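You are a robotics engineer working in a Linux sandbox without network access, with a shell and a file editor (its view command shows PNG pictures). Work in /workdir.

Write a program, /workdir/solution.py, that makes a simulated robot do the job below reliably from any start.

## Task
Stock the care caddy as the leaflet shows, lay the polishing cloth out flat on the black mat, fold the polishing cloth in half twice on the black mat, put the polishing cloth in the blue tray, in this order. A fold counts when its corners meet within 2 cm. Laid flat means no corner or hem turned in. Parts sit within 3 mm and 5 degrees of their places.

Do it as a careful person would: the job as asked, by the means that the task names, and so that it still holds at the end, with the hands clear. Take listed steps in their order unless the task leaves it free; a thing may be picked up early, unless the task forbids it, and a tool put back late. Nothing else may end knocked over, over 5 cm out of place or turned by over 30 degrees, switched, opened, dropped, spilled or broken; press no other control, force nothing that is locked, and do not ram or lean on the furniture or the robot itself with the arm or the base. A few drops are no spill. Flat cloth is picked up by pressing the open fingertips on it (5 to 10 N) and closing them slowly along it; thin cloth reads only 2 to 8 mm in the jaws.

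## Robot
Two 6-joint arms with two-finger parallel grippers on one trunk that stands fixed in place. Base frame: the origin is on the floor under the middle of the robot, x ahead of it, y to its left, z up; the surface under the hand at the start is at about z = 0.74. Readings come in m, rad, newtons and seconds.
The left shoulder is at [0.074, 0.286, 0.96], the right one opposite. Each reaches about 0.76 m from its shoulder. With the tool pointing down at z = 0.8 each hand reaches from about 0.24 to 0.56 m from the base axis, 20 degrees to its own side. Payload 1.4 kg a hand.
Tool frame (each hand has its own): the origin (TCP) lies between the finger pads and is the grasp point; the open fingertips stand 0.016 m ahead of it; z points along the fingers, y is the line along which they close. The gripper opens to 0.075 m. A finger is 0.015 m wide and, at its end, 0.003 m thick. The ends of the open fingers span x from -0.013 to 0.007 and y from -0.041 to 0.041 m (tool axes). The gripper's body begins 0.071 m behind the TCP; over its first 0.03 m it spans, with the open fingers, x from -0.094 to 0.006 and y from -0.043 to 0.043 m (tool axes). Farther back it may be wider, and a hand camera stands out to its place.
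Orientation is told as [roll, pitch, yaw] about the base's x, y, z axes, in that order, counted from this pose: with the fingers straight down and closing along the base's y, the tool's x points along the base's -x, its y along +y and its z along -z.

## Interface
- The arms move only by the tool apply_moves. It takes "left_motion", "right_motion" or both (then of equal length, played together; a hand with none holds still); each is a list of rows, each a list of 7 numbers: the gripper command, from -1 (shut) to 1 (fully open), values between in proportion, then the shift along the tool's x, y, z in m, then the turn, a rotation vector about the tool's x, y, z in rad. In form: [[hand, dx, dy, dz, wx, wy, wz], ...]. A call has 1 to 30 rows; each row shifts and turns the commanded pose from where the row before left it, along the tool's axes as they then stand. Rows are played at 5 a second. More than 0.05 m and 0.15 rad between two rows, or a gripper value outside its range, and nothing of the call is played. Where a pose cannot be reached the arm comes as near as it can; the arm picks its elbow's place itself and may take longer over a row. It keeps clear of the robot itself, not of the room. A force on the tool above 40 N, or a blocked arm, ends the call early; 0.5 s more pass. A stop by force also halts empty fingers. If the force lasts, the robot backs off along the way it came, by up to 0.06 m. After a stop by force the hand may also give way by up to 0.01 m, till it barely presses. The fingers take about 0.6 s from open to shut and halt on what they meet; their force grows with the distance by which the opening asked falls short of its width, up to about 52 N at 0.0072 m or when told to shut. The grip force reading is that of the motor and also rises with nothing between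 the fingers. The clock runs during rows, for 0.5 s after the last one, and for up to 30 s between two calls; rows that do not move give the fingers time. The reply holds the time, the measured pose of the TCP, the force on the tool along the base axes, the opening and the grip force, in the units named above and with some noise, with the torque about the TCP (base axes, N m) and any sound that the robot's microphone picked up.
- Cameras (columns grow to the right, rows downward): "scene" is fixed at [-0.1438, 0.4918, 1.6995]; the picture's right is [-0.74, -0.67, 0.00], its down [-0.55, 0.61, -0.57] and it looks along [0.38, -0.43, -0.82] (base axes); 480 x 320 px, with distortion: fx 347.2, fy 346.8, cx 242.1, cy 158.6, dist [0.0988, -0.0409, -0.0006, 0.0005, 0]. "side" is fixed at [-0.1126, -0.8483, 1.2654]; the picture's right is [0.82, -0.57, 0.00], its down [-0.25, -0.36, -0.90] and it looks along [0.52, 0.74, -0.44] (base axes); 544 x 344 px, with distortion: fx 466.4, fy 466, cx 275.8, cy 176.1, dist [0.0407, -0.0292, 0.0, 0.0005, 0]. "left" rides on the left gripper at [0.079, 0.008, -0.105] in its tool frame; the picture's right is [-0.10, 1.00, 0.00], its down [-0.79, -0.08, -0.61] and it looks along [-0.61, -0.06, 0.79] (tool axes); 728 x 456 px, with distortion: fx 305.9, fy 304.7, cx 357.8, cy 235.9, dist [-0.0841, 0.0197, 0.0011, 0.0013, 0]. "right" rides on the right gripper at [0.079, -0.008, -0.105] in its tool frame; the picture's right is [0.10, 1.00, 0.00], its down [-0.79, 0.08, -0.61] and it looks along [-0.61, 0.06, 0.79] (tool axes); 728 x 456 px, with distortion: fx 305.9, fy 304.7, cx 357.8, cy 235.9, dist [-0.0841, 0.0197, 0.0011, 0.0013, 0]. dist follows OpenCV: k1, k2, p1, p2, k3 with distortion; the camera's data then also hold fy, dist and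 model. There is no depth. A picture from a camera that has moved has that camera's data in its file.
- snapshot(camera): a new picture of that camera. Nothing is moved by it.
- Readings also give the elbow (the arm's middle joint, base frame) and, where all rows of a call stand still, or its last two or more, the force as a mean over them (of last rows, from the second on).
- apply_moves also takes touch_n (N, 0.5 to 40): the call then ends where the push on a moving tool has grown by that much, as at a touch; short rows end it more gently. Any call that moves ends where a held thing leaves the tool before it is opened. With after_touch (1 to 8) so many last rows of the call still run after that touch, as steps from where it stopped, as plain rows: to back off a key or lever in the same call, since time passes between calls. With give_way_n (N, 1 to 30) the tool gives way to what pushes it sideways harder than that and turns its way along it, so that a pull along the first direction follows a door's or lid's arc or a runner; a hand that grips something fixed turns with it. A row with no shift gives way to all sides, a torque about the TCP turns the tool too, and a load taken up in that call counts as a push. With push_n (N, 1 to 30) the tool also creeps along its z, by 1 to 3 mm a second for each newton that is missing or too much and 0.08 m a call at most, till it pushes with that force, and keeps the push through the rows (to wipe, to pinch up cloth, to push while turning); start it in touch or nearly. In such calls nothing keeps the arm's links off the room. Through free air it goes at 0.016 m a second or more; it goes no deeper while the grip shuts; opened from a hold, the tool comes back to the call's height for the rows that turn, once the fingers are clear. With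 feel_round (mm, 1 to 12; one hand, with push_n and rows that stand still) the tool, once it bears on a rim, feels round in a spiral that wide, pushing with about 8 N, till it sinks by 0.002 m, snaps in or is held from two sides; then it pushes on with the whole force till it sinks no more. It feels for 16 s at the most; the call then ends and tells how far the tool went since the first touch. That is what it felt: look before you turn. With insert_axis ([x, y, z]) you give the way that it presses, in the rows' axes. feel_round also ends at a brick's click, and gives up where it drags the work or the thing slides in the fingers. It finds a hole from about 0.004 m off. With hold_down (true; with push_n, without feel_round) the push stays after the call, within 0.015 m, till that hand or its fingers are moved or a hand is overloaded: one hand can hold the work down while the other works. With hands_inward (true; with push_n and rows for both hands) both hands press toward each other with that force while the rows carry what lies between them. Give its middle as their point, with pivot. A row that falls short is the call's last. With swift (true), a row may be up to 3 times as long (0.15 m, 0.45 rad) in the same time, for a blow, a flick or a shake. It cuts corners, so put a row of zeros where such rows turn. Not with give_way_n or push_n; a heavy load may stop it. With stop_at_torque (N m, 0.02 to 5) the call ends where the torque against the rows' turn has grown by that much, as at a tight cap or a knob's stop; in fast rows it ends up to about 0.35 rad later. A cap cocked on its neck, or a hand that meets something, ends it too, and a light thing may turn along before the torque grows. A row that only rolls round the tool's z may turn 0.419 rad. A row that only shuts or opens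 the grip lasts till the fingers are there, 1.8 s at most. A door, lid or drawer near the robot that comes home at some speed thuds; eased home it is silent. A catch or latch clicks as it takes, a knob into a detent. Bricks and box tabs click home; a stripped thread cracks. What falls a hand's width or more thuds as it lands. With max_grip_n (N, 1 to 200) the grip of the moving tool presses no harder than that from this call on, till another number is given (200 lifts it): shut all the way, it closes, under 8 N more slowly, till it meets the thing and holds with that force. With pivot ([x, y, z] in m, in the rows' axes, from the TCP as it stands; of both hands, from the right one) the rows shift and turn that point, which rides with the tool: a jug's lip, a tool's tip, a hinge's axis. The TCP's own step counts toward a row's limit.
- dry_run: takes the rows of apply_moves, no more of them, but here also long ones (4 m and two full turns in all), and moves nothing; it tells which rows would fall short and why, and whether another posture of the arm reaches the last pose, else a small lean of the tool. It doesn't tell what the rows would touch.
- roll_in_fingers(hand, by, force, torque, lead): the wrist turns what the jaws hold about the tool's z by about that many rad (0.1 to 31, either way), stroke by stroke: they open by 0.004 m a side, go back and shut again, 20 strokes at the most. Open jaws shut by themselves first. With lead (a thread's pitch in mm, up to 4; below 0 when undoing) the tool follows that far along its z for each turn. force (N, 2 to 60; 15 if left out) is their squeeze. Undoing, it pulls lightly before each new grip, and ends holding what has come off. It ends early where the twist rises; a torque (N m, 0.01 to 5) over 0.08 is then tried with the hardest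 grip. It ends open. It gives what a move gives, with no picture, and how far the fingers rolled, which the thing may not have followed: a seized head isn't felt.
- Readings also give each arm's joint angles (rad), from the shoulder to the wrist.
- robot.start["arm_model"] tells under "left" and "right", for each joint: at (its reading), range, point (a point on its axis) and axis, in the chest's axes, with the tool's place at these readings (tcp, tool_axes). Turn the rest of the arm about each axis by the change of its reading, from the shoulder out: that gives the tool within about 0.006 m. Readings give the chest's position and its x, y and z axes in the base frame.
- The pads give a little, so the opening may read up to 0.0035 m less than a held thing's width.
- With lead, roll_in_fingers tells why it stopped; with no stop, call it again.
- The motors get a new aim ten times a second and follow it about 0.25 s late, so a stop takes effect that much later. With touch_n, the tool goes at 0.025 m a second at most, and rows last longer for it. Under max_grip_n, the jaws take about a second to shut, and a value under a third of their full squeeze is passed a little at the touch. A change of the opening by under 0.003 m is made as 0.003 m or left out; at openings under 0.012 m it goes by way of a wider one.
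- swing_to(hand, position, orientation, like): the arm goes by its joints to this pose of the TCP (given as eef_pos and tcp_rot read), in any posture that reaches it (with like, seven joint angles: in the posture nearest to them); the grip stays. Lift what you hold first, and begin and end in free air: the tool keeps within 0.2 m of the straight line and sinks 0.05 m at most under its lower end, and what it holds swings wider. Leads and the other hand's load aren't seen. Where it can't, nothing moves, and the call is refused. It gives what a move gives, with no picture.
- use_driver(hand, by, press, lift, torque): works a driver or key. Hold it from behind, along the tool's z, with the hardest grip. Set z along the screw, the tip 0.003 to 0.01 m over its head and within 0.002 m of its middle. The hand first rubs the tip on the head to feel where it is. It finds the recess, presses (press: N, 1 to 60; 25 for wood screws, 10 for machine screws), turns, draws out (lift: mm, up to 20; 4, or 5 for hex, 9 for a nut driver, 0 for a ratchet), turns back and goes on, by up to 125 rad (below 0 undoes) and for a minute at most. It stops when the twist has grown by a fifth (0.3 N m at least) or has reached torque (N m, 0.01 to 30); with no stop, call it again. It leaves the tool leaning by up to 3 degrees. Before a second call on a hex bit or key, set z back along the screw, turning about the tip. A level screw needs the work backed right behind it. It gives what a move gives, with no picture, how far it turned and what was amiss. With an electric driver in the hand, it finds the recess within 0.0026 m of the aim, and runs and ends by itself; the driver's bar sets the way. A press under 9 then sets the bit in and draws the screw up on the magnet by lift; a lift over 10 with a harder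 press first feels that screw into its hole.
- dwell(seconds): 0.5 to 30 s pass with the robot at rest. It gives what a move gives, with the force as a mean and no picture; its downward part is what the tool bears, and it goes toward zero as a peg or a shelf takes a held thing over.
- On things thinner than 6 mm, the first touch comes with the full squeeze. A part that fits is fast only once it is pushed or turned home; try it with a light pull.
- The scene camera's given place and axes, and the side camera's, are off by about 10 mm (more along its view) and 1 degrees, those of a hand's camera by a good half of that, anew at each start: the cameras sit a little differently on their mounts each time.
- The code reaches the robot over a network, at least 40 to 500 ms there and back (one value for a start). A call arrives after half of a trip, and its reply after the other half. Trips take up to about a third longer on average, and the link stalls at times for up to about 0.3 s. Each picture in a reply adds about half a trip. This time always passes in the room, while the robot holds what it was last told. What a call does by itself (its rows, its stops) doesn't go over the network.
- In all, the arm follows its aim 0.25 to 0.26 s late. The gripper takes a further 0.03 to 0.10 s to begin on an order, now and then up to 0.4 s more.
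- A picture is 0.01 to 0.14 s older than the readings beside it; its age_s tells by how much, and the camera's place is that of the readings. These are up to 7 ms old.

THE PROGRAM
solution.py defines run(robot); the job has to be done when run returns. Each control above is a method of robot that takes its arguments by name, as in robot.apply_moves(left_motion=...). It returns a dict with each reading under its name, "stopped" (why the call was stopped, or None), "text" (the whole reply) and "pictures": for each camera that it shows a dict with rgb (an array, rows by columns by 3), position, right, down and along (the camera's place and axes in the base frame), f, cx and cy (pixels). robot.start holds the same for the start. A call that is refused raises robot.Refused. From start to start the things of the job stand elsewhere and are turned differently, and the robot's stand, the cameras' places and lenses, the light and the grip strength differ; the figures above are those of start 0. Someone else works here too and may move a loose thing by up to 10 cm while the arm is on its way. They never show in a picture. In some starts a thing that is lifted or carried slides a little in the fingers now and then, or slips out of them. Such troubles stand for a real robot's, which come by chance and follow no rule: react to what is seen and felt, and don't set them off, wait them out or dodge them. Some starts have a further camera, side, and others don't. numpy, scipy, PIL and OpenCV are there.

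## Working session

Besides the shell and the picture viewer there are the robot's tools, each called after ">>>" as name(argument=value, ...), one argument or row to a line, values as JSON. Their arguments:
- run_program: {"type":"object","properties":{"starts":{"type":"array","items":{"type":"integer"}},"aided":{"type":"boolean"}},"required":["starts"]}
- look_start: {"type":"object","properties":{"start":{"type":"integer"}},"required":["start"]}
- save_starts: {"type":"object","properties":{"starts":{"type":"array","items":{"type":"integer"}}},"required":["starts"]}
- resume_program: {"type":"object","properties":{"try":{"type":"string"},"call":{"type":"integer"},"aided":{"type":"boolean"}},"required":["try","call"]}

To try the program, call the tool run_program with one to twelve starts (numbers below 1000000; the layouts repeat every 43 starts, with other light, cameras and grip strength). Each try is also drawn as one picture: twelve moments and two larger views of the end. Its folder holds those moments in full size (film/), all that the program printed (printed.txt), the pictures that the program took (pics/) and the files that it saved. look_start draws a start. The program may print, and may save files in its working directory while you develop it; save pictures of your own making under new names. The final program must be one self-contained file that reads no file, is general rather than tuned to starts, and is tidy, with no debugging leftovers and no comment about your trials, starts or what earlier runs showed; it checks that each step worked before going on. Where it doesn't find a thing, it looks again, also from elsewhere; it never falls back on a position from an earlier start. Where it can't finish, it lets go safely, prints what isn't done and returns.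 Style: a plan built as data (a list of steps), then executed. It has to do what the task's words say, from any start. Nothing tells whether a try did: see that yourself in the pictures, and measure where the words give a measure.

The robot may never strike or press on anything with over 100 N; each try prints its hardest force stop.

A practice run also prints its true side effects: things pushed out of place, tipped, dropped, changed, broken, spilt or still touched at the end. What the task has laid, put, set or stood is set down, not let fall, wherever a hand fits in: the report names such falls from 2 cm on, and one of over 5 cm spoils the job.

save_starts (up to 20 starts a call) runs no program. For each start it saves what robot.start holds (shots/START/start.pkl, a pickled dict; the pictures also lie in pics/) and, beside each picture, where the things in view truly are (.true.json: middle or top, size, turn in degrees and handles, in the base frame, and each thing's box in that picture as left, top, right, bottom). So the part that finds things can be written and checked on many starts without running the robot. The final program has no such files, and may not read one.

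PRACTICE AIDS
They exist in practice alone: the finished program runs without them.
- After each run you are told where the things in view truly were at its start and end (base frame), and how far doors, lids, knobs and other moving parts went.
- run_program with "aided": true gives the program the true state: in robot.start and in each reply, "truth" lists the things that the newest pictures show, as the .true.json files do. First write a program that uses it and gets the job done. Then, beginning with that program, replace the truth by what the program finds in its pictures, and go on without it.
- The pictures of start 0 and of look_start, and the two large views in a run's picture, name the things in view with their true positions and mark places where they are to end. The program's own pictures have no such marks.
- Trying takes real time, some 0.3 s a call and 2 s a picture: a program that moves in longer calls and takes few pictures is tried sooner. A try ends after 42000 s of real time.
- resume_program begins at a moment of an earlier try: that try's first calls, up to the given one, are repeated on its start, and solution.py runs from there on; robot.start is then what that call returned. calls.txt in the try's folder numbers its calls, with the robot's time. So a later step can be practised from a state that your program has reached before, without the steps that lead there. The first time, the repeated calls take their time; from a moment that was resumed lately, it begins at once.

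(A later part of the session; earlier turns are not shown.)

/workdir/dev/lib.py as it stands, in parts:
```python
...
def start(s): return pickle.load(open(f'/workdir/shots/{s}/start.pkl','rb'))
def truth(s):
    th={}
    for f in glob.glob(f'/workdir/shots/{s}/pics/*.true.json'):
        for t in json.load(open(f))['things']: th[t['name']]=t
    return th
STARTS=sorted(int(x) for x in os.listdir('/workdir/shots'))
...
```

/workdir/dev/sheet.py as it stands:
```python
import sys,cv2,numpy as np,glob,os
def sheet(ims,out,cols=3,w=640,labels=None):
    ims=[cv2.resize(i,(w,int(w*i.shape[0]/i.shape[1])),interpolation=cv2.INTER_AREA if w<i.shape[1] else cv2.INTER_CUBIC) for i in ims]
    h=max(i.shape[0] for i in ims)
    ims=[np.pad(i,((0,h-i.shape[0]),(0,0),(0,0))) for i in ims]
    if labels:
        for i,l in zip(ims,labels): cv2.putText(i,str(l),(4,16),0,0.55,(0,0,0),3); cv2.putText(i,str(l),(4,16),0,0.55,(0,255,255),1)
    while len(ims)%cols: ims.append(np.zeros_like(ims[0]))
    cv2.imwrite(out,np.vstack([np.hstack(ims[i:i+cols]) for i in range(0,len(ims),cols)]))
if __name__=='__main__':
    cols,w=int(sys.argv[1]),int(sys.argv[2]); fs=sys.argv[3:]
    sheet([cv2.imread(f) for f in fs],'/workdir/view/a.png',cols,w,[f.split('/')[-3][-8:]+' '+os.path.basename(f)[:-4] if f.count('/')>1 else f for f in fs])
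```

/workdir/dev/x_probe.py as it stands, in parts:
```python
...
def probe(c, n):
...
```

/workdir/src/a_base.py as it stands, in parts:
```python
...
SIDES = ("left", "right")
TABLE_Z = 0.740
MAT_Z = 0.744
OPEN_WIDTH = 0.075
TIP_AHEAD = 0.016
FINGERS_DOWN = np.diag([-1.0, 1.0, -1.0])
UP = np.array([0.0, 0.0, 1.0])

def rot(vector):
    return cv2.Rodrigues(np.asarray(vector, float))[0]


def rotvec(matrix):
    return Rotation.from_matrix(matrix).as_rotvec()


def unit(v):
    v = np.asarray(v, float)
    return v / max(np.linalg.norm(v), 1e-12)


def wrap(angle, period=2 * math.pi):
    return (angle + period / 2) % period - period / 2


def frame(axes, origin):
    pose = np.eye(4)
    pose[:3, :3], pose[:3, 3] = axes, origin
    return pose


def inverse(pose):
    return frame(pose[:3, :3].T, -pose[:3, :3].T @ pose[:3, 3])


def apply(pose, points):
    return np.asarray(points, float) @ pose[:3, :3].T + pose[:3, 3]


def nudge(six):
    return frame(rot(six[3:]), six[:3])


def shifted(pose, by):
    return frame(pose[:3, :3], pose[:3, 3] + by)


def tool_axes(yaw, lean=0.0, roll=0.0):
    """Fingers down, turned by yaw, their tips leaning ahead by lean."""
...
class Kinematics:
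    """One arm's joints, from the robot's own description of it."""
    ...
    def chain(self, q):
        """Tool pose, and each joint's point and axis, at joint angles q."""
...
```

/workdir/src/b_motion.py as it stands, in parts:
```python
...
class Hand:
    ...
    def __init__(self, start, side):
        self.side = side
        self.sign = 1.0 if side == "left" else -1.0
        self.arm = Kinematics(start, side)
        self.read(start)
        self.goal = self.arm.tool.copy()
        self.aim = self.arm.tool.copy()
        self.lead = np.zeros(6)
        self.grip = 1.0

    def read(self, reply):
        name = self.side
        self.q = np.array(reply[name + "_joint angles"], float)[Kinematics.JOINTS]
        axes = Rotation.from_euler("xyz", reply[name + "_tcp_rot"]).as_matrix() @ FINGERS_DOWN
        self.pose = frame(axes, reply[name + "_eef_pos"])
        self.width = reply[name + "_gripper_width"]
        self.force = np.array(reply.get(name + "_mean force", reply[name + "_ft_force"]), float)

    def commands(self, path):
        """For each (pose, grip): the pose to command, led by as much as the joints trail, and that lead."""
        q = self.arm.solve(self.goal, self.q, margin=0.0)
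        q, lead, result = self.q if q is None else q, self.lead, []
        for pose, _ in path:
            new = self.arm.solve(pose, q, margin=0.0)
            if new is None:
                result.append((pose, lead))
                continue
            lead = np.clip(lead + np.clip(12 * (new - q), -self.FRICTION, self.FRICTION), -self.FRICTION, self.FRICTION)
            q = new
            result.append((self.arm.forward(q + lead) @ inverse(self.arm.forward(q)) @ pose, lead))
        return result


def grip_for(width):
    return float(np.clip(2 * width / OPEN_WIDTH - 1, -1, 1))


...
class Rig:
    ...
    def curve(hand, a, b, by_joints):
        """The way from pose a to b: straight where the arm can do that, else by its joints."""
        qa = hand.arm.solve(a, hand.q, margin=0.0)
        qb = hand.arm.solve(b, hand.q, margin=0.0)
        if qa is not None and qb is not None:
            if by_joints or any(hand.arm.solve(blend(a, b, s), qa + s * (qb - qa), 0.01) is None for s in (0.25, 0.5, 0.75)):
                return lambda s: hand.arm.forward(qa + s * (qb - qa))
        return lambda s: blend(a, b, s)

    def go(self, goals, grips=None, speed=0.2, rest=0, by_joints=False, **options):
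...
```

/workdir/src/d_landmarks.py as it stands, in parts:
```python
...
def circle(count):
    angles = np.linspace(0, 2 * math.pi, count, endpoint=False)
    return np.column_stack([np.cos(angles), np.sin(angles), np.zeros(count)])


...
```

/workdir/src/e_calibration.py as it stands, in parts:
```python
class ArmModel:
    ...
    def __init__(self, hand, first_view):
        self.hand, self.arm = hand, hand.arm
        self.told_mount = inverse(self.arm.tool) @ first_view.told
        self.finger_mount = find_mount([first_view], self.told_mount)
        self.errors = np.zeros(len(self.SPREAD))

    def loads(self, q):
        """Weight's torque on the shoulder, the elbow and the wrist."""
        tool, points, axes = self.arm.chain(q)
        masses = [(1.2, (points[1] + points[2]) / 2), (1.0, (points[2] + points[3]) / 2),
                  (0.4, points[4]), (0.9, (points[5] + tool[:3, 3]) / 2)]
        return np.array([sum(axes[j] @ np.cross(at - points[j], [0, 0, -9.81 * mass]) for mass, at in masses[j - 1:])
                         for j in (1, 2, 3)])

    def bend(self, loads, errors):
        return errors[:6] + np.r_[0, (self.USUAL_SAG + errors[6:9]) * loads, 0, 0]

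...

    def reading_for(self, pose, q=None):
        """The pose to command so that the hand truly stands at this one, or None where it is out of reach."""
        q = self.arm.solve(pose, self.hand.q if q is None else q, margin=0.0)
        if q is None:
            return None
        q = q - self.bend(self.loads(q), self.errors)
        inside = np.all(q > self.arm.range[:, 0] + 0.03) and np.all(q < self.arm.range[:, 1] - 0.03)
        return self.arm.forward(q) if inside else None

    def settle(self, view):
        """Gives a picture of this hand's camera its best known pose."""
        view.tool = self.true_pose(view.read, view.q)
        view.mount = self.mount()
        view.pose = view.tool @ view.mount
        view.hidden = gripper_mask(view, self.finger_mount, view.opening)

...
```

View /workdir/view/a.png

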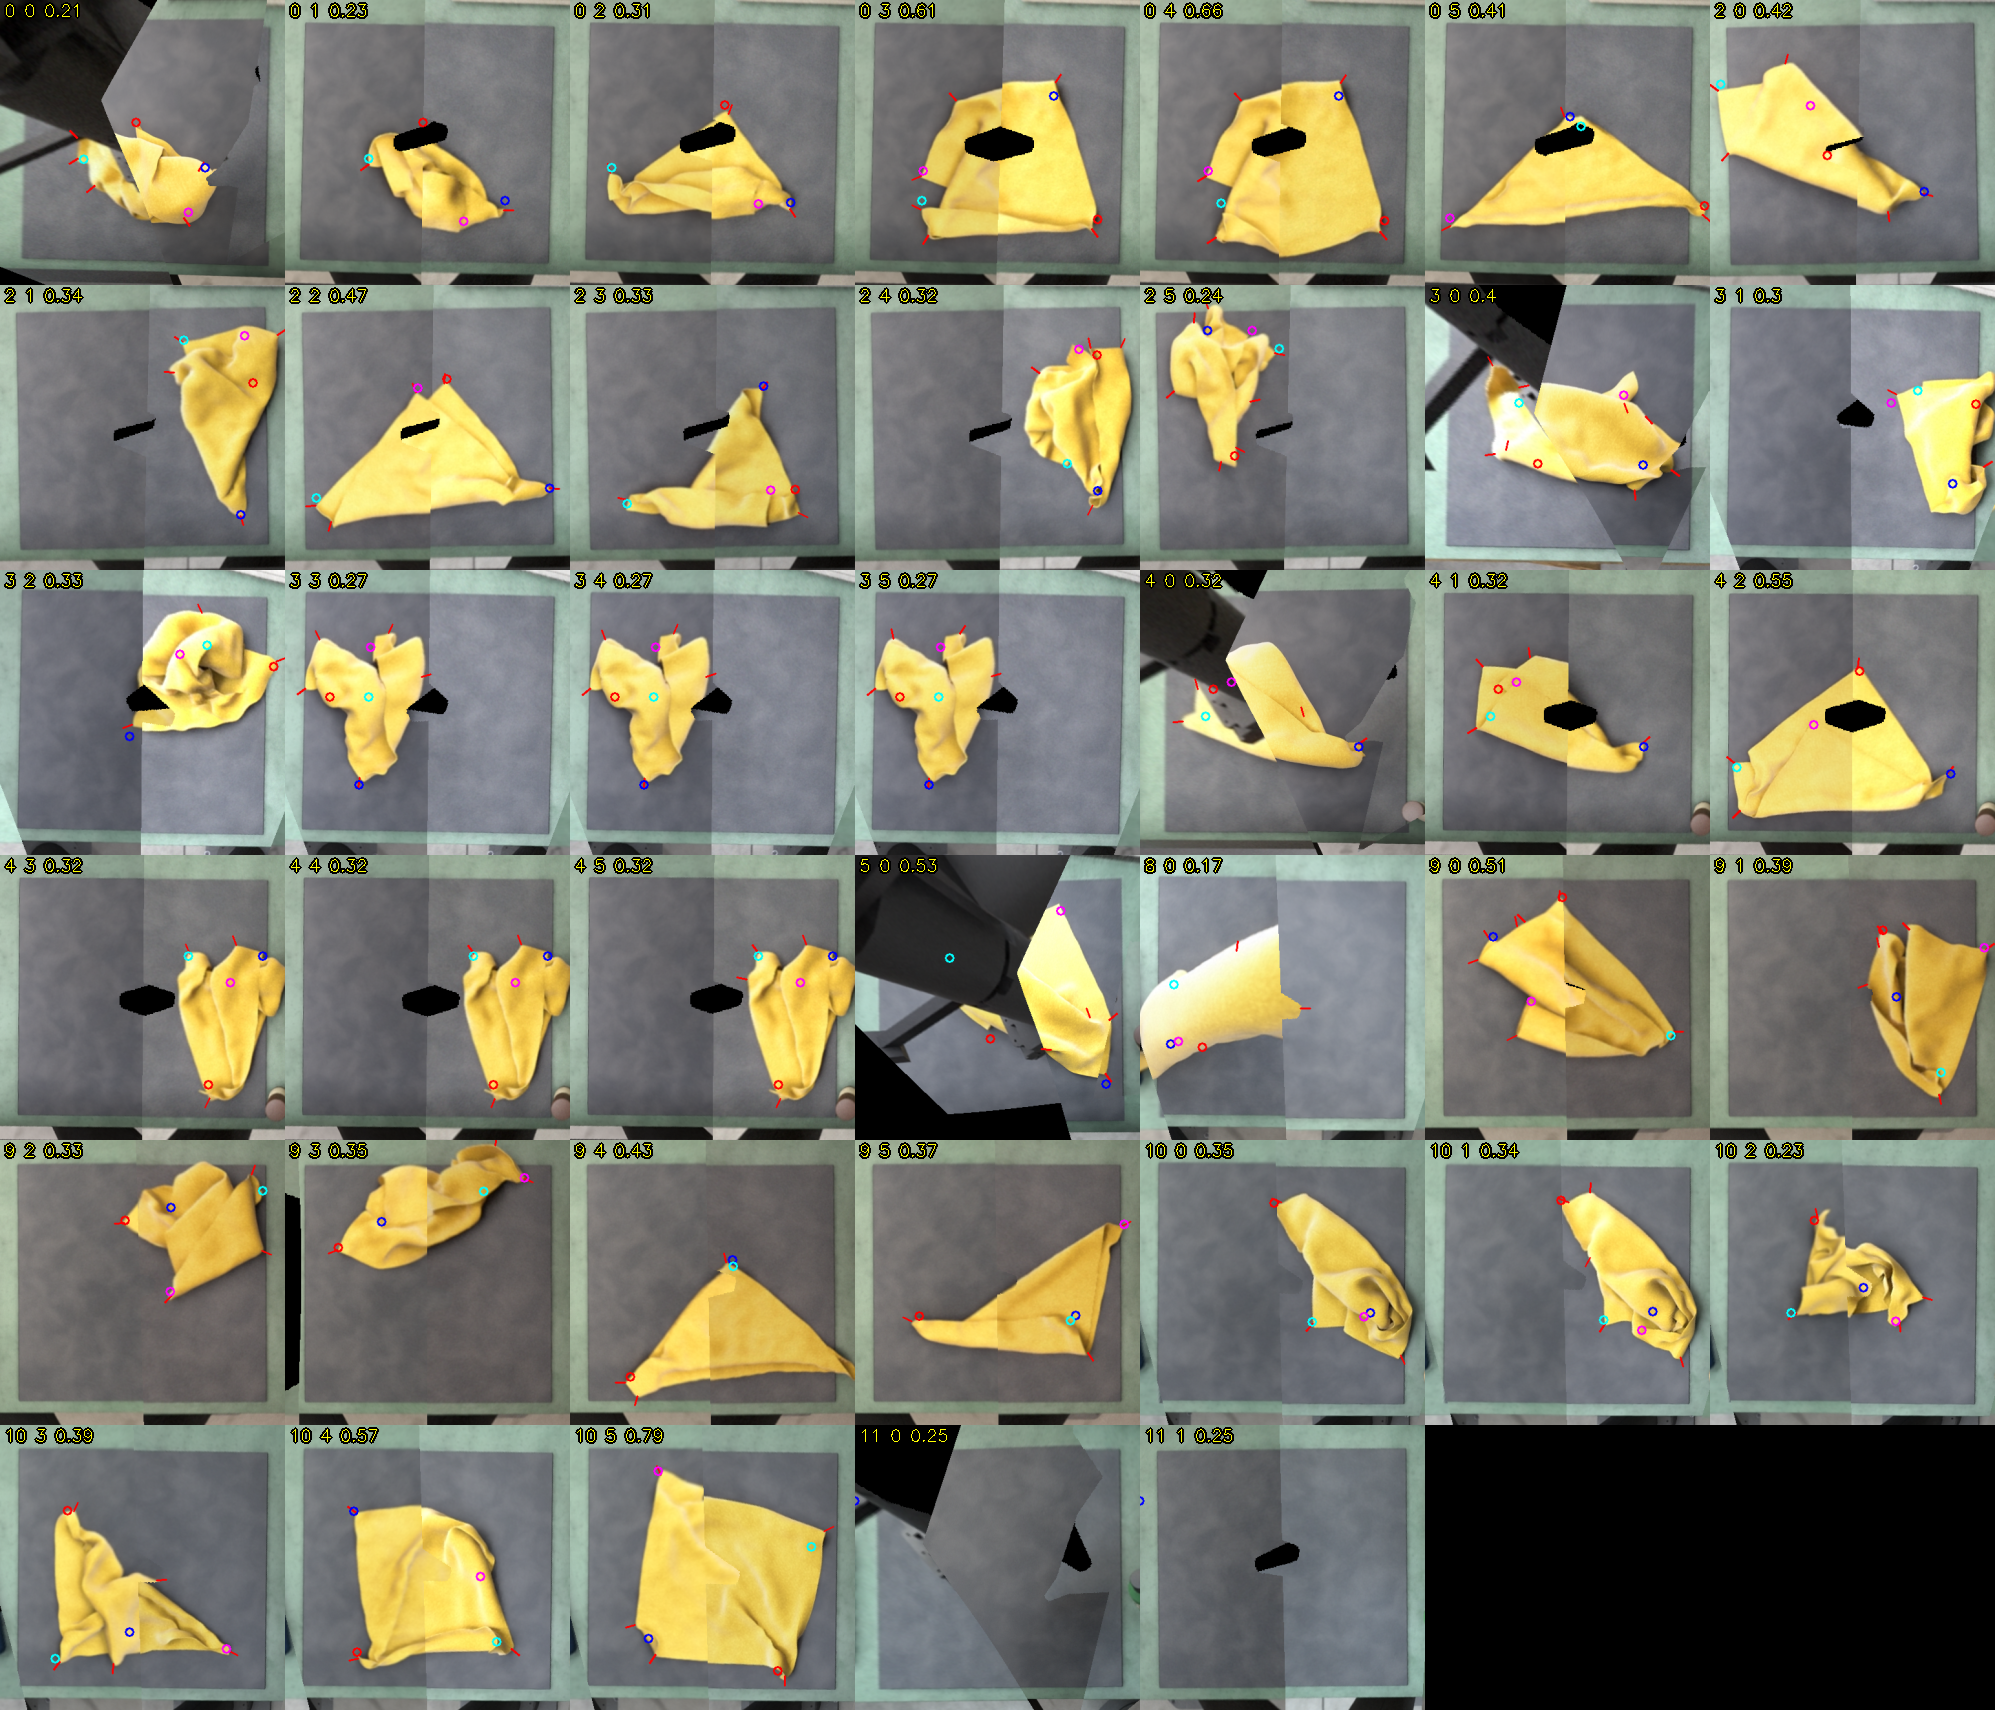

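```bash
cd /workdir && for s in 0 10 9; do echo == $s; grep -E "spread|pinched|lifted|taut" runs/009_start$s/log.txt | sed -E 's/\[\[.*//' | cut -c1-150 | tail -42; done; cat > dev/t.py <<'E'
from lib import *
r=[]
for s in STARTS[:43]:
    t=truth(s)
    if 'leaflet' in t and 'black mat' in t:
        l=t['leaflet']; m=np.array(t['black mat']['top']); c=np.array(l['centre'])-m; y=np.radians(l['yaw']+90)
        e=[c[:2]+rot([0,0,y])[:2,:2]@[-0.0965,k*0.21] for k in (1,-1)]; r.append(np.r_[e[0],e[1]])
r=np.array(r); print(len(r),r.min(0),r.max(0)); print(l)
E
./py dev/t.py
```

```text
== 0
[22 t30.4 r109] pinched L [0.549 0.297 0.744] 0.0063 R [ 0.287 -0.211  0.974] 0.0 
[23 t31.9 r120] lifted L [0.55  0.295 0.786] 0.003 R [ 0.287 -0.211  0.974] 0.0 
[35 t51.1 r251] pinched L [ 0.286 -0.036  0.753] 0.0 R [ 0.289 -0.188  0.909] 0.0 
[36 t52.1 r258] lifted L [ 0.284 -0.032  0.796] 0.0 R [ 0.29  -0.189  0.969] 0.0 
[39 t56.4 r268]   spread 0.232 +0.017 [-1.   0.6 -0.1] [1.3 1.5 1.1] 0.0 0.0
[39 t56.4 r268] taut L [0.447 0.147 1.035] 0.0 R [ 0.445 -0.084  1.038] 0.0 
[52 t78.0 r391] pinched L [0.32  0.101 0.751] 0.0081 R [ 0.245 -0.066  0.75 ] 0.0072 
[53 t79.6 r408] lifted L [0.321 0.102 0.807] 0.0021 R [ 0.24  -0.065  0.806] 0.0036 
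[56 t84.6 r456]   spread 0.190 +0.017 [ 1.7 -1.5  1.2] [1.6 1.3 1.4] 0.0018 0.0036
[57 t85.5 r463]   spread 0.215 +0.025 [ 1.2 -0.9  1.1] [1.1 1.2 0.4] 0.0018 0.0036
[58 t86.3 r470]   spread 0.229 +0.014 [ 1.  -1.7  1.2] [1.2 2.2 0.3] 0.0018 0.0036
[59 t87.1 r477]   spread 0.244 +0.015 [ 1.6 -2.9  1.3] [0.9 3.9 0.8] 0.0018 0.0036
[60 t87.9 r484]   spread 0.248 +0.004 [ 2.  -5.6  1.2] [1.5 6.7 0.3] 0.0018 0.0036
[60 t87.9 r484] taut L [0.442 0.153 1.044] 0.0018 R [ 0.438 -0.096  1.04 ] 0.0036 
[73 t112.1 r613] pinched L [0.279 0.178 0.748] 0.0015 R [0.377 0.022 0.75 ] 0.0015 
[74 t113.1 r620] lifted L [0.279 0.183 0.803] 0.0015 R [0.374 0.018 0.794] 0.0015 
[77 t118.4 r651]   spread 0.193 +0.021 [1.4 0.3 0.1] [1.7 1.8 1.1] 0.0015 0.0015
[78 t119.4 r657]   spread 0.221 +0.027 [ 0.7 -0.6  0.5] [1.5 0.8 0.5] 0.0015 0.0015
[79 t120.2 r662]   spread 0.242 +0.021 [ 1.  -0.6  0.5] [1.2 1.5 0.8] 0.0015 0.0015
[80 t121.1 r667]   spread 0.253 +0.011 [ 1.7 -2.8  1.2] [0.5 2.9 1.3] 0.0015 0.0015
[80 t121.1 r667] taut L [0.441 0.157 1.041] 0.0015 R [ 0.439 -0.096  1.037] 0.0015 
[93 t137.3 r733] pinched L [0.222 0.138 0.785] 0.0 R [ 0.219 -0.116  0.763] 0.0 
[94 t138.3 r737] lifted L [0.224 0.136 0.849] 0.0 R [ 0.224 -0.112  0.825] 0.0 
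[97 t144.2 r745]   spread 0.250 +0.018 [0.6 0.2 0.8] [1.4 0.6 0.2] 0.0 0.0
[97 t144.2 r745] taut L [0.447 0.15  1.04 ] 0.0 R [ 0.439 -0.1    1.039] 0.0 
[110 t161.2 r801] pinched L [0.299 0.126 0.749] 0.0024 R [ 0.224 -0.109  0.75 ] 0.0027 
[111 t162.2 r811] lifted L [0.3   0.125 0.806] 0.0024 R [ 0.225 -0.11   0.809] 0.0027 
[114 t166.6 r845]   spread 0.243 +0.025 [ 1.2 -1.6  0.2] [0.3 1.2 0.7] 0.0024 0.0027
[115 t167.4 r851]   spread 0.268 +0.025 [ 0.6 -1.9  0.3] [1.2 1.  1.3] 0.0024 0.0027
[116 t168.2 r857]   spread 0.293 +0.025 [ 0.9 -0.8  1.1] [0.5 0.5 0.4] 0.0024 0.0027
[117 t169.0 r863]   spread 0.318 +0.025 [ 1.3 -0.9 -1.3] [0.9 0.4 1. ] 0.0024 0.0027
[118 t169.8 r868]   spread 0.345 +0.027 [ 1.5 -0.4  0.9] [0.6 1.2 1.5] 0.0024 0.0027
[119 t170.7 r873]   spread 0.363 +0.018 [ 1.1 -1.8  0.3] [0.9 2.  1.1] 0.0024 0.0027
[120 t171.6 r878]   spread 0.377 +0.014 [ 0.7 -2.6  1.2] [0.6 3.  2.1] 0.0024 0.0027
[121 t172.4 r884]   spread 0.390 +0.013 [ 0.6 -4.1  0.4] [1.5 3.9 0.7] 0.0024 0.0027
[121 t172.4 r884] taut L [0.441 0.225 1.041] 0.0024 R [ 0.437 -0.165  1.042] 0.0027 
== 10
[18 t27.2 r80] pinched L [0.574 0.168 0.743] 0.004 R [ 0.289 -0.364  0.974] 0.0 
[19 t28.2 r90] lifted L [0.565 0.169 0.782] 0.004 R [ 0.289 -0.364  0.973] 0.0 
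[31 t53.8 r244] pinched L [ 0.41  -0.209  0.756] 0.007 R [ 0.352 -0.297  0.75 ] 0.0069 
[32 t54.8 r254] lifted L [ 0.409 -0.207  0.811] 0.04 R [ 0.356 -0.298  0.816] 0.0399 
[35 t60.2 r264]   spread 0.185 +0.027 [ 0.1  1.3 -0.6] [ 1.2 -1.  -0.1] 0.04 0.0399
[36 t61.0 r265]   spread 0.210 +0.025 [0.  0.1 0. ] [1.6 0.9 0.8] 0.04 0.0399
[37 t61.8 r267]   spread 0.233 +0.023 [ 2.  -1.7  0.4] [1.5 1.3 1. ] 0.04 0.0399
[38 t62.7 r268]   spread 0.260 +0.026 [ 3.  -1.6  1.6] [1.1 0.1 2.1] 0.04 0.0399
[39 t63.5 r270]   spread 0.283 +0.024 [ 1.2 -1.2  1.1] [0.8 0.8 1.1] 0.04 0.0399
[40 t64.3 r272]   spread 0.307 +0.024 [ 1.  -1.   0.9] [-0.2  0.1  0.8] 0.04 0.0399
[41 t65.2 r273]   spread 0.333 +0.026 [ 1.9 -0.2  1.8] [1.5 0.6 0.8] 0.04 0.0399
[42 t66.0 r275]   spread 0.356 +0.024 [ 1.3 -0.6  1.5] [1.2 0.  0.6] 0.04 0.0399
[43 t66.8 r276]   spread 0.381 +0.024 [ 1.3 -0.7  1.1] [-1.1  0.6 -1.3] 0.04 0.0399
[44 t67.7 r278]   spread 0.405 +0.024 [ 1.2 -1.   0. ] [-0.9  0.9 -0.4] 0.04 0.0399
[45 t68.5 r279]   spread 0.430 +0.025 [ 2.  -0.9  1.2] [-0.3 -0.9  0.1] 0.04 0.0399
[46 t69.3 r281]   spread 0.453 +0.023 [ 1.8 -0.4  1.5] [-0.7 -0.2  0.5] 0.04 0.0399
[46 t69.3 r281] taut L [0.5   0.104 1.041] 0.04 R [ 0.499 -0.349  1.043] 0.0399 
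[59 t93.8 r419] pinched L [ 0.406 -0.211  0.752] 0.0025 R [ 0.363 -0.292  0.749] 0.0058 
[60 t95.1 r433] lifted L [ 0.403 -0.207  0.786] 0.0025 R [ 0.361 -0.295  0.806] 0.0054 
[63 t100.6 r483]   spread 0.154 +0.006 [ 1.9 -4.   1.1] [1.2 2.6 0.5] 0.0025 0.0036
[63 t100.6 r483] taut L [ 0.499 -0.049  1.033] 0.0025 R [ 0.5   -0.202  1.043] 0.0036 
[76 t117.9 r583] pinched L [ 0.413 -0.064  0.752] 0.0057 R [ 0.401 -0.186  0.747] 0.0025 
[77 t119.0 r594] lifted L [ 0.407 -0.057  0.792] 0.0025 R [ 0.4   -0.187  0.798] 0.0025 
[80 t124.2 r629]   spread 0.184 +0.025 [ 1. -2.  2.] [1.7 0.9 1.1] 0.0025 0.0025
[81 t125.2 r636]   spread 0.205 +0.021 [-2.3  0.4 -1.5] [0.5 1.6 1. ] 0.0025 0.0025
[82 t126.0 r642]   spread 0.225 +0.020 [ 2.  -2.9  1.6] [0.6 0.9 0.5] 0.0025 0.0025
[83 t127.1 r649]   spread 0.233 +0.008 [ 0.7 -2.6  0.4] [-1.3  2.2 -0.5] 0.0025 0.0025
[83 t127.1 r649] taut L [ 0.5   -0.007  1.04 ] 0.0025 R [ 0.498 -0.24   1.036] 0.0025 
[96 t146.1 r732] pinched L [ 0.534 -0.014  0.748] 0.0018 R [0.303 0.004 0.747] 0.0013 
[97 t147.2 r739] lifted L [ 0.528 -0.01   0.785] 0.0018 R [0.303 0.002 0.802] 0.0013 
[100 t154.0 r773]   spread 0.204 +0.007 [ 2.5 -4.5  1.1] [0.8 3.3 0.3] 0.0018 0.0013
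[100 t154.0 r773] taut L [ 0.501 -0.021  1.039] 0.0018 R [ 0.499 -0.225  1.037] 0.0013 
[113 t176.1 r879] pinched L [ 0.522 -0.06   0.75 ] 0.0016 R [ 0.3   -0.03   0.747] 0.0025 
[114 t177.1 r887] lifted L [ 0.508 -0.048  0.777] 0.0016 R [ 0.301 -0.031  0.799] 0.0025 
[117 t182.8 r919]   spread 0.187 +0.006 [ 0.9 -4.1  2.3] [-0.3  3.1 -0.1] 0.0015 0.0025
[117 t182.8 r919] taut L [ 0.498 -0.033  1.04 ] 0.0015 R [ 0.498 -0.22   1.036] 0.0025 
== 9
[18 t30.0 r86] pinched L [0.588 0.263 0.748] 0.0027 R [ 0.289 -0.358  0.974] 0.0 
[19 t31.2 r97] lifted L [0.58  0.264 0.788] 0.0027 R [ 0.289 -0.358  0.973] 0.0 
[31 t62.0 r247] pinched L [ 0.549 -0.141  0.751] 0.0 R [ 0.351 -0.263  0.748] 0.003 
[32 t63.2 r257] lifted L [ 0.532 -0.122  0.763] 0.0 R [ 0.355 -0.263  0.805] 0.003 
[35 t69.7 r314]   spread 0.228 +0.025 [ 1.4 -2.1  1.2] [1.8 0.5 0.3] 0.0 0.003
[35 t69.7 r314] taut L [ 0.502 -0.007  1.035] 0.0 R [ 0.502 -0.235  1.035] 0.003 
[48 t93.8 r462] pinched L [ 0.508 -0.215  0.754] 0.0 R [ 0.463 -0.313  0.748] 0.0019 
[49 t95.4 r473] lifted L [ 0.496 -0.199  0.782] 0.0 R [ 0.465 -0.312  0.796] 0.0019 
[52 t100.9 r508]   spread 0.178 +0.023 [ 2.5 -1.7  1.6] [ 0.9  0.3 -1.1] 0.0 0.0019
[52 t100.9 r508] taut L [ 0.503 -0.026  1.051] 0.0 R [ 0.495 -0.204  1.039] 0.0019 
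[65 t126.9 r614] pinched L [ 0.52  -0.143  0.751] 0.0022 R [ 0.397 -0.168  0.748] 0.0027 
[66 t128.1 r623] lifted L [ 0.499 -0.122  0.767] 0.0022 R [ 0.394 -0.169  0.802] 0.0027 
[69 t131.7 r647]   spread 0.128 +0.009 [ 2.6 -2.1  0.2] [ 0.8 -0.5 -0.5] 0.0022 0.0027
[69 t131.7 r647] taut L [ 0.488 -0.095  0.794] 0.0022 R [ 0.398 -0.182  0.818] 0.0027 
[82 t156.2 r759] pinched L [ 0.469 -0.004  0.748] 0.0019 R [ 0.56  -0.254  0.749] 0.0014 
[83 t157.7 r769] lifted L [0.46  0.004 0.789] 0.0019 R [ 0.553 -0.255  0.789] 0.0014 
[86 t164.6 r804]   spread 0.269 +0.027 [ 2.3 -1.1  1.9] [ 0.1  0.3 -0.5] 0.0019 0.0008
[87 t165.7 r809]   spread 0.294 +0.024 [ 0.8 -1.8 -0.3] [0.8 0.3 0.1] 0.0019 0.0008
[88 t166.7 r814]   spread 0.322 +0.028 [ 1.8 -2.2  1.3] [0.6 0.5 0.3] 0.0019 0.0008
[89 t167.7 r819]   spread 0.345 +0.024 [ 1.2 -1.1  1.3] [ 0.9 -0.1  0.4] 0.0019 0.0008
[90 t168.7 r824]   spread 0.369 +0.024 [ 1.4 -1.5 -0.2] [ 0.  -0.2  0.3] 0.0019 0.0008
[91 t169.7 r829]   spread 0.385 +0.016 [ 1.8 -1.9  0. ] [ 0.1  1.7 -0.2] 0.0019 0.0008
[92 t170.8 r835]   spread 0.400 +0.015 [ 1.6 -3.1  0.7] [-0.9  1.9 -0.3] 0.0019 0.0008
[93 t171.8 r840]   spread 0.413 +0.013 [ 1.8 -4.7  1.1] [-0.3  3.8 -1.3] 0.0019 0.0008
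[94 t172.8 r846]   spread 0.426 +0.013 [ 0.8 -6.8  1.7] [-0.3  5.1 -0.4] 0.0019 0.0008
[94 t172.8 r846] taut L [0.499 0.095 1.045] 0.0019 R [ 0.502 -0.332  1.04 ] 0.0008 
[107 t195.4 r943] pinched L [ 0.257 -0.008  0.75 ] 0.0016 R [ 0.405 -0.149  0.748] 0.0035 
[108 t196.7 r952] lifted L [ 0.255 -0.002  0.801] 0.0016 R [ 0.407 -0.146  0.802] 0.0035 
[111 t199.9 r972]   spread 0.213 +0.006 [ 1.  -1.1 -1.1] [ 1.5  1.1 -0.2] 0.0016 0.0035
[111 t199.9 r972] taut L [0.278 0.001 0.826] 0.0016 R [ 0.406 -0.17   0.824] 0.0035 
20 [ 0.2079 -0.0373  0.1672 -0.4573] [ 0.2793  0.1233  0.2883 -0.2859]
{'name': 'leaflet', 'centre': [0.661, -0.178, 0.873], 'size': [0.42, 0.193, 0.265], 'yaw': -93.0, 'tilt': 0, 'foot_top_z': [0.74, 1.005], 'box': [82, 296, 366, 486]}
```

```bash
cd /workdir && cat > dev/t.py <<'E'
from lib import *
for s in (0,5):
  st=start(s)
  for side in SIDES:
    k=Kinematics(st,side); print(side,k.at,k.range.T); T,p,a=k.chain(np.zeros(6)); print(np.c_[p,a]); print(T)
E
./py dev/t.py | head -60; cat py
```

```text
left [0.7774 0.308  1.5378 1.2884 1.5771 0.7713] [[-2.5831 -1.5359  0.0349 -1.5359  0.0349 -2.0595]
 [ 3.0194  2.0595  3.0543  1.5359  3.1067  2.0595]]
[[ 0.0602  0.3     0.9191  0.      0.     -1.    ]
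 [ 0.0801  0.3     0.96   -0.      1.      0.    ]
 [ 0.0802  0.3     1.224  -0.      1.     -0.    ]
 [ 0.0202  0.3     1.4691 -0.      1.     -0.    ]
 [-0.0193  0.2999  1.543  -1.     -0.     -0.0002]
 [ 0.0202  0.2646  1.5431 -0.0001  1.      0.0001]]
[[ 1.     -0.0001  0.0001  0.0642]
 [ 0.0001 -0.0001 -1.      0.1337]
 [ 0.0001  1.     -0.0001  1.5431]
 [ 0.      0.      0.      1.    ]]
right [0.3416 0.3162 1.5261 1.2882 1.5607 0.3403] [[-2.5831 -1.5359  0.0349 -1.5359  0.0349 -2.0595]
 [ 3.0194  2.0595  3.0543  1.5359  3.1067  2.0595]]
[[ 0.0602 -0.3     0.9191  0.      0.      1.    ]
 [ 0.0802 -0.3     0.96   -0.0001  1.      0.    ]
 [ 0.0802 -0.3     1.224  -0.0001  1.     -0.    ]
 [ 0.0202 -0.3     1.4691 -0.0001  1.     -0.    ]
 [-0.0193 -0.3     1.5431  1.      0.0001  0.    ]
 [ 0.0202 -0.2647  1.5432  0.      1.      0.    ]]
[[ 1.      0.      0.      0.0642]
 [-0.     -0.      1.     -0.1337]
 [ 0.     -1.     -0.      1.5431]
 [ 0.      0.      0.      1.    ]]
left [0.8383 0.4279 1.3701 1.3354 1.5776 0.8346] [[-2.5831 -1.5359  0.0349 -1.5359  0.0349 -2.0595]
 [ 3.0194  2.0595  3.0543  1.5359  3.1067  2.0595]]
[[ 0.0602  0.2998  0.9191  0.      0.     -1.    ]
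 [ 0.0802  0.2998  0.96   -0.      1.      0.    ]
 [ 0.0802  0.2998  1.224  -0.      1.      0.    ]
 [ 0.0201  0.2997  1.469  -0.      1.      0.    ]
 [-0.0194  0.2997  1.5431 -1.     -0.      0.    ]
 [ 0.0201  0.2645  1.5431 -0.      1.      0.0001]]
[[ 1.     -0.      0.      0.0641]
 [ 0.     -0.     -1.      0.1334]
 [ 0.      1.     -0.      1.5431]
 [ 0.      0.      0.      1.    ]]
right [ 0.0911 -0.0168  1.9192  1.2409  1.5636  0.0897] [[-2.5831 -1.5359  0.0349 -1.5359  0.0349 -2.0595]
 [ 3.0194  2.0595  3.0543  1.5359  3.1067  2.0595]]
[[ 0.0602 -0.3002  0.9191  0.      0.      1.    ]
 [ 0.0802 -0.3002  0.96    0.0001  1.      0.    ]
 [ 0.0802 -0.3002  1.224   0.0001  1.     -0.    ]
 [ 0.0202 -0.3001  1.4691  0.0001  1.     -0.    ]
 [-0.0193 -0.3002  1.5431  1.     -0.0001 -0.0002]
 [ 0.0203 -0.2649  1.5431  0.      1.     -0.    ]]
[[ 1.     -0.0001  0.      0.0643]
 [-0.     -0.      1.     -0.1339]
 [-0.0001 -1.     -0.      1.5431]
 [ 0.      0.      0.      1.    ]]
#!/bin/bash
cd /workdir; PYTHONPATH=/workdir/dev:$PYTHONPATH exec python3 "$@"
```

```bash
cd /workdir && cp -r src src_old && python3 - <<'E'
s=open('src/a_base.py').read()
i=s.index('def rot(vector)'); 
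s=s[:i]+'''def rot(vector):
    vector = np.array(vector, float)
    return Rotation.from_rotvec(vector.reshape(-1, 3)).as_matrix().reshape(vector.shape + (3,))


def rotvec(matrix):
    return Rotation.from_matrix(matrix).as_rotvec()


def unit(v):
    v = np.asarray(v, float)
    return v / max(np.linalg.norm(v), 1e-12)


def wrap(angle, period=2 * math.pi):
    return (angle + period / 2) % period - period / 2


def heading(vector):
    vector = np.asarray(vector, float)
    return np.arctan2(vector[..., 1], vector[..., 0])


def level(angle):
    return np.stack([np.cos(angle), np.sin(angle), np.zeros_like(angle)], -1)


def at_height(point, z):
    return np.array([point[0], point[1], z], float)


def apart(a, b):
    """Level distance between two points."""
    return math.hypot(a[0] - b[0], a[1] - b[1])


def frame(axes, origin):
    pose = np.zeros(np.broadcast_shapes(np.shape(axes)[:-2], np.shape(origin)[:-1]) + (4, 4))
    pose[..., :3, :3], pose[..., :3, 3], pose[..., 3, 3] = axes, origin, 1.0
    return pose


def inverse(pose):
    return frame(pose[:3, :3].T, -pose[:3, :3].T @ pose[:3, 3])


def apply(pose, points):
    """Points given in a pose's own axes, in the axes that the pose (or each of several) is given in."""
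    points = np.asarray(points, float)
    origin = pose[..., :3, 3] if points.ndim == 1 or pose.ndim == 2 else pose[..., None, :3, 3]
    return points @ np.swapaxes(pose[..., :3, :3], -1, -2) + origin


def nudge(six):
    return frame(rot(six[3:]), six[:3])


def shifted(pose, by):
    return frame(pose[..., :3, :3], pose[..., :3, 3] + by)


def raised(pose, by):
    return shifted(pose, by * UP)


def tool_axes(yaw, lean=0.0):
    """Fingers down, turned by yaw, their tips leaning ahead by lean."""
    return rot(np.multiply.outer(yaw, UP)) @ rot(np.multiply.outer(lean, [0, -1, 0])) @ FINGERS_DOWN


def tips_of(pose):
    return apply(pose, FINGERTIPS)


def with_tips_at(point, axes):
    return frame(axes, point - axes @ FINGERTIPS)


def blend(a, b, share):
    turn = rot(share * rotvec(a[:3, :3].T @ b[:3, :3]))
    return frame(a[:3, :3] @ turn, a[:3, 3] + share * (b[:3, 3] - a[:3, 3]))


class Kinematics:
    """One arm's joints (yaw, three pitches, yaw, roll), from the robot's own description of it."""

    JOINTS = [0, 1, 3, 4, 5, 6]

    def __init__(self, start, side):
        model = start["arm_model"][side]
        chest = np.array(start["chest position"], float)
        self.range = np.array(model["range"])[self.JOINTS]
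        self.range[2, 0] = 0.5
        self.points = np.array(model["point"])[self.JOINTS] + chest
        self.axes = np.array([unit(a) for a in np.array(model["axis"])[self.JOINTS]])
        self.tool = frame(Rotation.from_matrix(np.array(model["tool_axes"]).T).as_matrix(), model["tcp"] + chest)
        self.first = self.tool
        self.tool, self.points, self.axes = self.chain(-np.array(model["at"])[self.JOINTS])
        self.base = self.points[0]
        self.wrist = apply(inverse(self.tool), [self.points[3, 0], self.base[1], self.points[4, 2]])

    def chain(self, q):
        """Tool pose, and each joint's point and axis, at joint angles q."""
        turns = rot(self.axes * np.asarray(q)[..., None])
        turn, shift, points, axes = np.broadcast_to(np.eye(3), turns[..., 0, :, :].shape), 0.0, [], []
        for i in range(6):
            points.append(turn @ self.points[i] + shift)
            axes.append(turn @ self.axes[i])
            turn = turn @ turns[..., i, :, :]
            shift = points[i] - turn @ self.points[i]
        return frame(turn, shift) @ self.tool, np.stack(points, -2), np.stack(axes, -2)

    def forward(self, q):
        return self.chain(q)[0]

    def solve(self, pose):
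        """Joint angles that give this pose (or each of several), whatever their ranges."""
        shoulder, elbow, pitch, turn = (self.points[1:5] - self.base)[:, [0, 2]]
        wrist = apply(pose, self.wrist) - self.base
        yaw, sign = heading(wrist), self.axes[4, 0]
        rest = rot(np.multiply.outer(-yaw, UP)) @ pose[..., :3, :3] @ self.tool[:3, :3].T
        tilt = np.arctan2(sign * rest[..., 0, 1], sign * rest[..., 2, 1])
        roll = np.arctan2(sign * rest[..., 1, 0], -sign * rest[..., 1, 2])
        upper, fore, link = elbow[1] - shoulder[1], np.linalg.norm(pitch - elbow), turn[1] - pitch[1]
        out = np.hypot(wrist[..., 0], wrist[..., 1]) - shoulder[0] - link * np.sin(tilt)
        up = wrist[..., 2] - shoulder[1] - link * np.cos(tilt)
        fold = np.arccos(np.clip((out ** 2 + up ** 2 - upper ** 2 - fore ** 2) / (2 * upper * fore), -1, 1))
        first = np.arctan2(out, up) - np.arctan2(fore * np.sin(fold), upper + fore * np.cos(fold))
        second = fold - math.atan2(*(pitch - elbow))
        return np.stack([yaw * self.axes[0, 2], first, second, wrap(tilt - first - second),
                         np.arccos(np.clip(rest[..., 1, 1], -1, 1)), roll], -1)

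    def allows(self, q, margin=0.0):
        return np.all((q > self.range[:, 0] + margin) & (q < self.range[:, 1] - margin), axis=-1)
'''
s=s.replace("TIP_AHEAD = 0.016\n","FINGERTIPS = np.array([0.002, 0.0, 0.016])\n")
open('src/a_base.py','w').write(s)

s=open('src/b_motion.py').read()
s=s.replace("self.goal = self.arm.tool.copy()\n        self.aim = self.arm.tool.copy()","self.goal = self.arm.first.copy()\n        self.aim = self.arm.first.copy()")
a=s.index("        q = self.arm.solve(self.goal, self.q"); b=s.index("def grip_for")
s=s[:a]+'''        q, lead, result = self.arm.solve(self.goal), self.lead, []
        for pose, _ in path:
            new = self.arm.solve(pose)
            lead = np.clip(lead + 12 * (new - q), -self.FRICTION, self.FRICTION)
            q = new
            result.append((self.arm.forward(q + lead) @ inverse(self.arm.forward(q)) @ pose, lead))
        return result


'''+s[b:]
a=s.index("        qa = hand.arm.solve(a, hand.q"); b=s.index("    def go(")
s=s[:a]+'''        qa, qb = hand.arm.solve(a), hand.arm.solve(b)
        if by_joints or not hand.arm.allows(hand.arm.solve(blend(a, b, 0.5))):
            return lambda s: hand.arm.forward(qa + s * (qb - qa))
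        return lambda s: blend(a, b, s)

'''+s[b:]
open('src/b_motion.py','w').write(s)

s=open('src/e_calibration.py').read()
s=s.replace("inverse(self.arm.tool) @ first_view.told","inverse(self.arm.first) @ first_view.told")
a=s.index("    def reading_for("); b=s.index("    def settle(")
s=s[:a]+'''    def reading_for(self, pose):
        """The pose to command so that the hand truly stands at this one."""
        q = self.arm.solve(pose)
        q = q - self.bend(self.loads(q), self.errors)
        return self.arm.forward(np.clip(q, self.arm.range[:, 0] + 0.01, self.arm.range[:, 1] - 0.01))

    def allows(self, q):
        return self.arm.allows(q - self.errors[:6], 0.06)

'''+s[b:]
open('src/e_calibration.py','w').write(s)
E
cat > src/e_room.py <<'E'


# Balls (x, y, z, radius; tool axes) that cover a finger from its inner face outward, and the rest of the hand.
FINGER_BALLS = np.array([[x, y, z, radius] for xs, y, z, radius in [
    ((0.004, -0.002), 0.0, 0.013, 0.003), ((0.003, -0.005, -0.012), 0.001, 0.0, 0.004),
    ((0.002, -0.010, -0.022), 0.003, -0.013, 0.005), ((-0.001, -0.017, -0.033), 0.008, -0.03, 0.008),
    ((-0.004, -0.026, -0.046), 0.012, -0.052, 0.012)] for x in xs])
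HAND_BALLS = np.array([[x, y, -0.083, 0.021] for x in (-0.012, -0.044, -0.076) for y in (-0.03, 0.0, 0.03)] + [
    [-0.044, 0.0, -0.11, 0.042], [-0.044, 0.0, -0.166, 0.045], [-0.044, 0.0, -0.216, 0.05],
    [0.03, 0.0, -0.135, 0.022], [0.085, 0.0, -0.115, 0.026]])
FINGER_BALL_COUNT = 2 * len(FINGER_BALLS)
ARMS_MARGIN = 0.018


def arm_balls(arm, q, width):
    """Middles and radii of balls that cover a hand and its forearm, at one set of joint angles or several."""
    fingers = [FINGER_BALLS * [1, sign, 1, 1] + [0, sign * width / 2, 0, 0] for sign in (-1, 1)]
    balls = np.vstack(fingers + [HAND_BALLS])
    tool, points, _ = arm.chain(q)
    elbow, wrist = points[..., 2:3, :], points[..., 3:4, :]
    forearm = elbow + np.linspace(0, 1, 5)[:, None] * (wrist - elbow)
    return np.concatenate([apply(tool, balls[:, :3]), forearm], -2), np.r_[balls[:, 3], 0.06, 0.042, 0.042, 0.042, 0.04]


def between(first, second):
    """The least room between the balls of two arms."""
    distances = np.linalg.norm(first[0][..., :, None, :] - second[0][..., None, :, :], axis=-1)
    return np.min(distances - first[1][:, None] - second[1]) - ARMS_MARGIN


def beyond(offsets):
    """Distance from a solid, given how far a point lies outside each of its faces."""
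    return np.linalg.norm(np.maximum(offsets, 0), axis=-1) + np.minimum(offsets.max(axis=-1), 0)


class Block:
    def __init__(self, pose, half):
        self.pose, self.half = pose, np.array(half, float)

    def distance(self, points):
        return beyond(np.abs(apply(inverse(self.pose), points)) - self.half)

    def corners(self):
        return apply(self.pose, self.half * [[x, y, z] for x in (-1, 1) for y in (-1, 1) for z in (-1, 1)])


class Post:
    """An upright cylinder."""

    def __init__(self, top, radius):
        self.top, self.radius = np.array(top, float), radius

    def distance(self, points):
        off = points - self.top
        return beyond(np.stack([np.hypot(off[..., 0], off[..., 1]) - self.radius, off[..., 2]], -1))

    def corners(self):
        return np.vstack([at_height(self.top, z) + self.radius * circle(10) for z in (TABLE_Z, self.top[2])])


class Room:
    """What the arms must keep clear of."""

    def __init__(self):
        self.things = {"robot": Block(frame(np.eye(3), [-0.03, 0.0, 0.66]), (0.2, 0.425, 0.2))}

    def clearance(self, balls, skip=()):
        middles, radii = balls
        least = middles[..., 2] - radii - MAT_Z
        least[..., :FINGER_BALL_COUNT] += 0.025
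        for name, thing in self.things.items():
            if name not in skip:
                least = np.minimum(least, thing.distance(middles) - radii)
        return least.min(axis=-1)
E
cat > dev/t.py <<'E'
from lib import *
import re,time
st=start(0)
for side in SIDES:
    k=Kinematics(st,side); q=np.random.uniform([-1,-.3,.8,-1,.5,-2],[1,1.5,2.5,1.5,2.6,2],(2000,6)); t=time.time(); T=k.forward(q); q2=k.solve(T); print(time.time()-t,np.percentile(np.abs(q2-q).max(1),[50,90,99]),np.percentile(np.linalg.norm(k.forward(q2)[:,:3,3]-T[:,:3,3],axis=1),[50,99]))
    t=time.time(); [k.forward(k.solve(T[i])) for i in range(100)]; print((time.time()-t)/100)
A=[];B=[];R=Room()
for f in sorted(glob.glob('runs/010_start*/probe.pkl')):
    data,st=pickle.load(open(f,'rb')); K={s:Kinematics(st,s) for s in SIDES}
    for d in data:
        ev=sorted((int(m[1])-1,m[2]) for m in re.findall(r"(\w+) hand would fall short:[^(]*\(row (\d+): ([^;]*); short by ([\d.]+)",d['text']))
        if not ev or ev[0][0]<2: continue
        b={s:arm_balls(K[s],q[ev[0][0]],0.0) for s,q in d['qs'].items()}
        if d['kind']=='arm' and 'other arm' in ev[0][1]: A.append(between(b['left'],b['right']))
        if d['kind']=='body' and 'body' in ev[0][1]: x=next(iter(b.values())); B.append((R.things['robot'].distance(x[0])-x[1]).min())
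print(np.percentile(A,[5,25,50,75,90,95,99,100]),np.percentile(B,[5,25,50,75,90,95,99,100]))
E
./py dev/t.py
```

```text
Traceback (most recent call last):
  File "/workdir/dev/t.py", line 5, in <module>
    k=Kinematics(st,side); q=np.random.uniform([-1,-.3,.8,-1,.5,-2],[1,1.5,2.5,1.5,2.6,2],(2000,6)); t=time.time(); T=k.forward(q); q2=k.solve(T); print(time.time()-t,np.percentile(np.abs(q2-q).max(1),[50,90,99]),np.percentile(np.linalg.norm(k.forward(q2)[:,:3,3]-T[:,:3,3],axis=1),[50,99]))
                                                                                                                                       ~~~~~~~^^^
  File "/workdir/src/a_base.py", line 136, in solve
    yaw, sign = heading(wrist), self.axes[4, 0]
                ~~~~~~~^^^^^^^
  File "/workdir/src/f_cell.py", line 4, in heading
    return math.atan2(vector[1], vector[0])
           ~~~~~~~~~~^^^^^^^^^^^^^^^^^^^^^^
TypeError: only length-1 arrays can be converted to Python scalars
```

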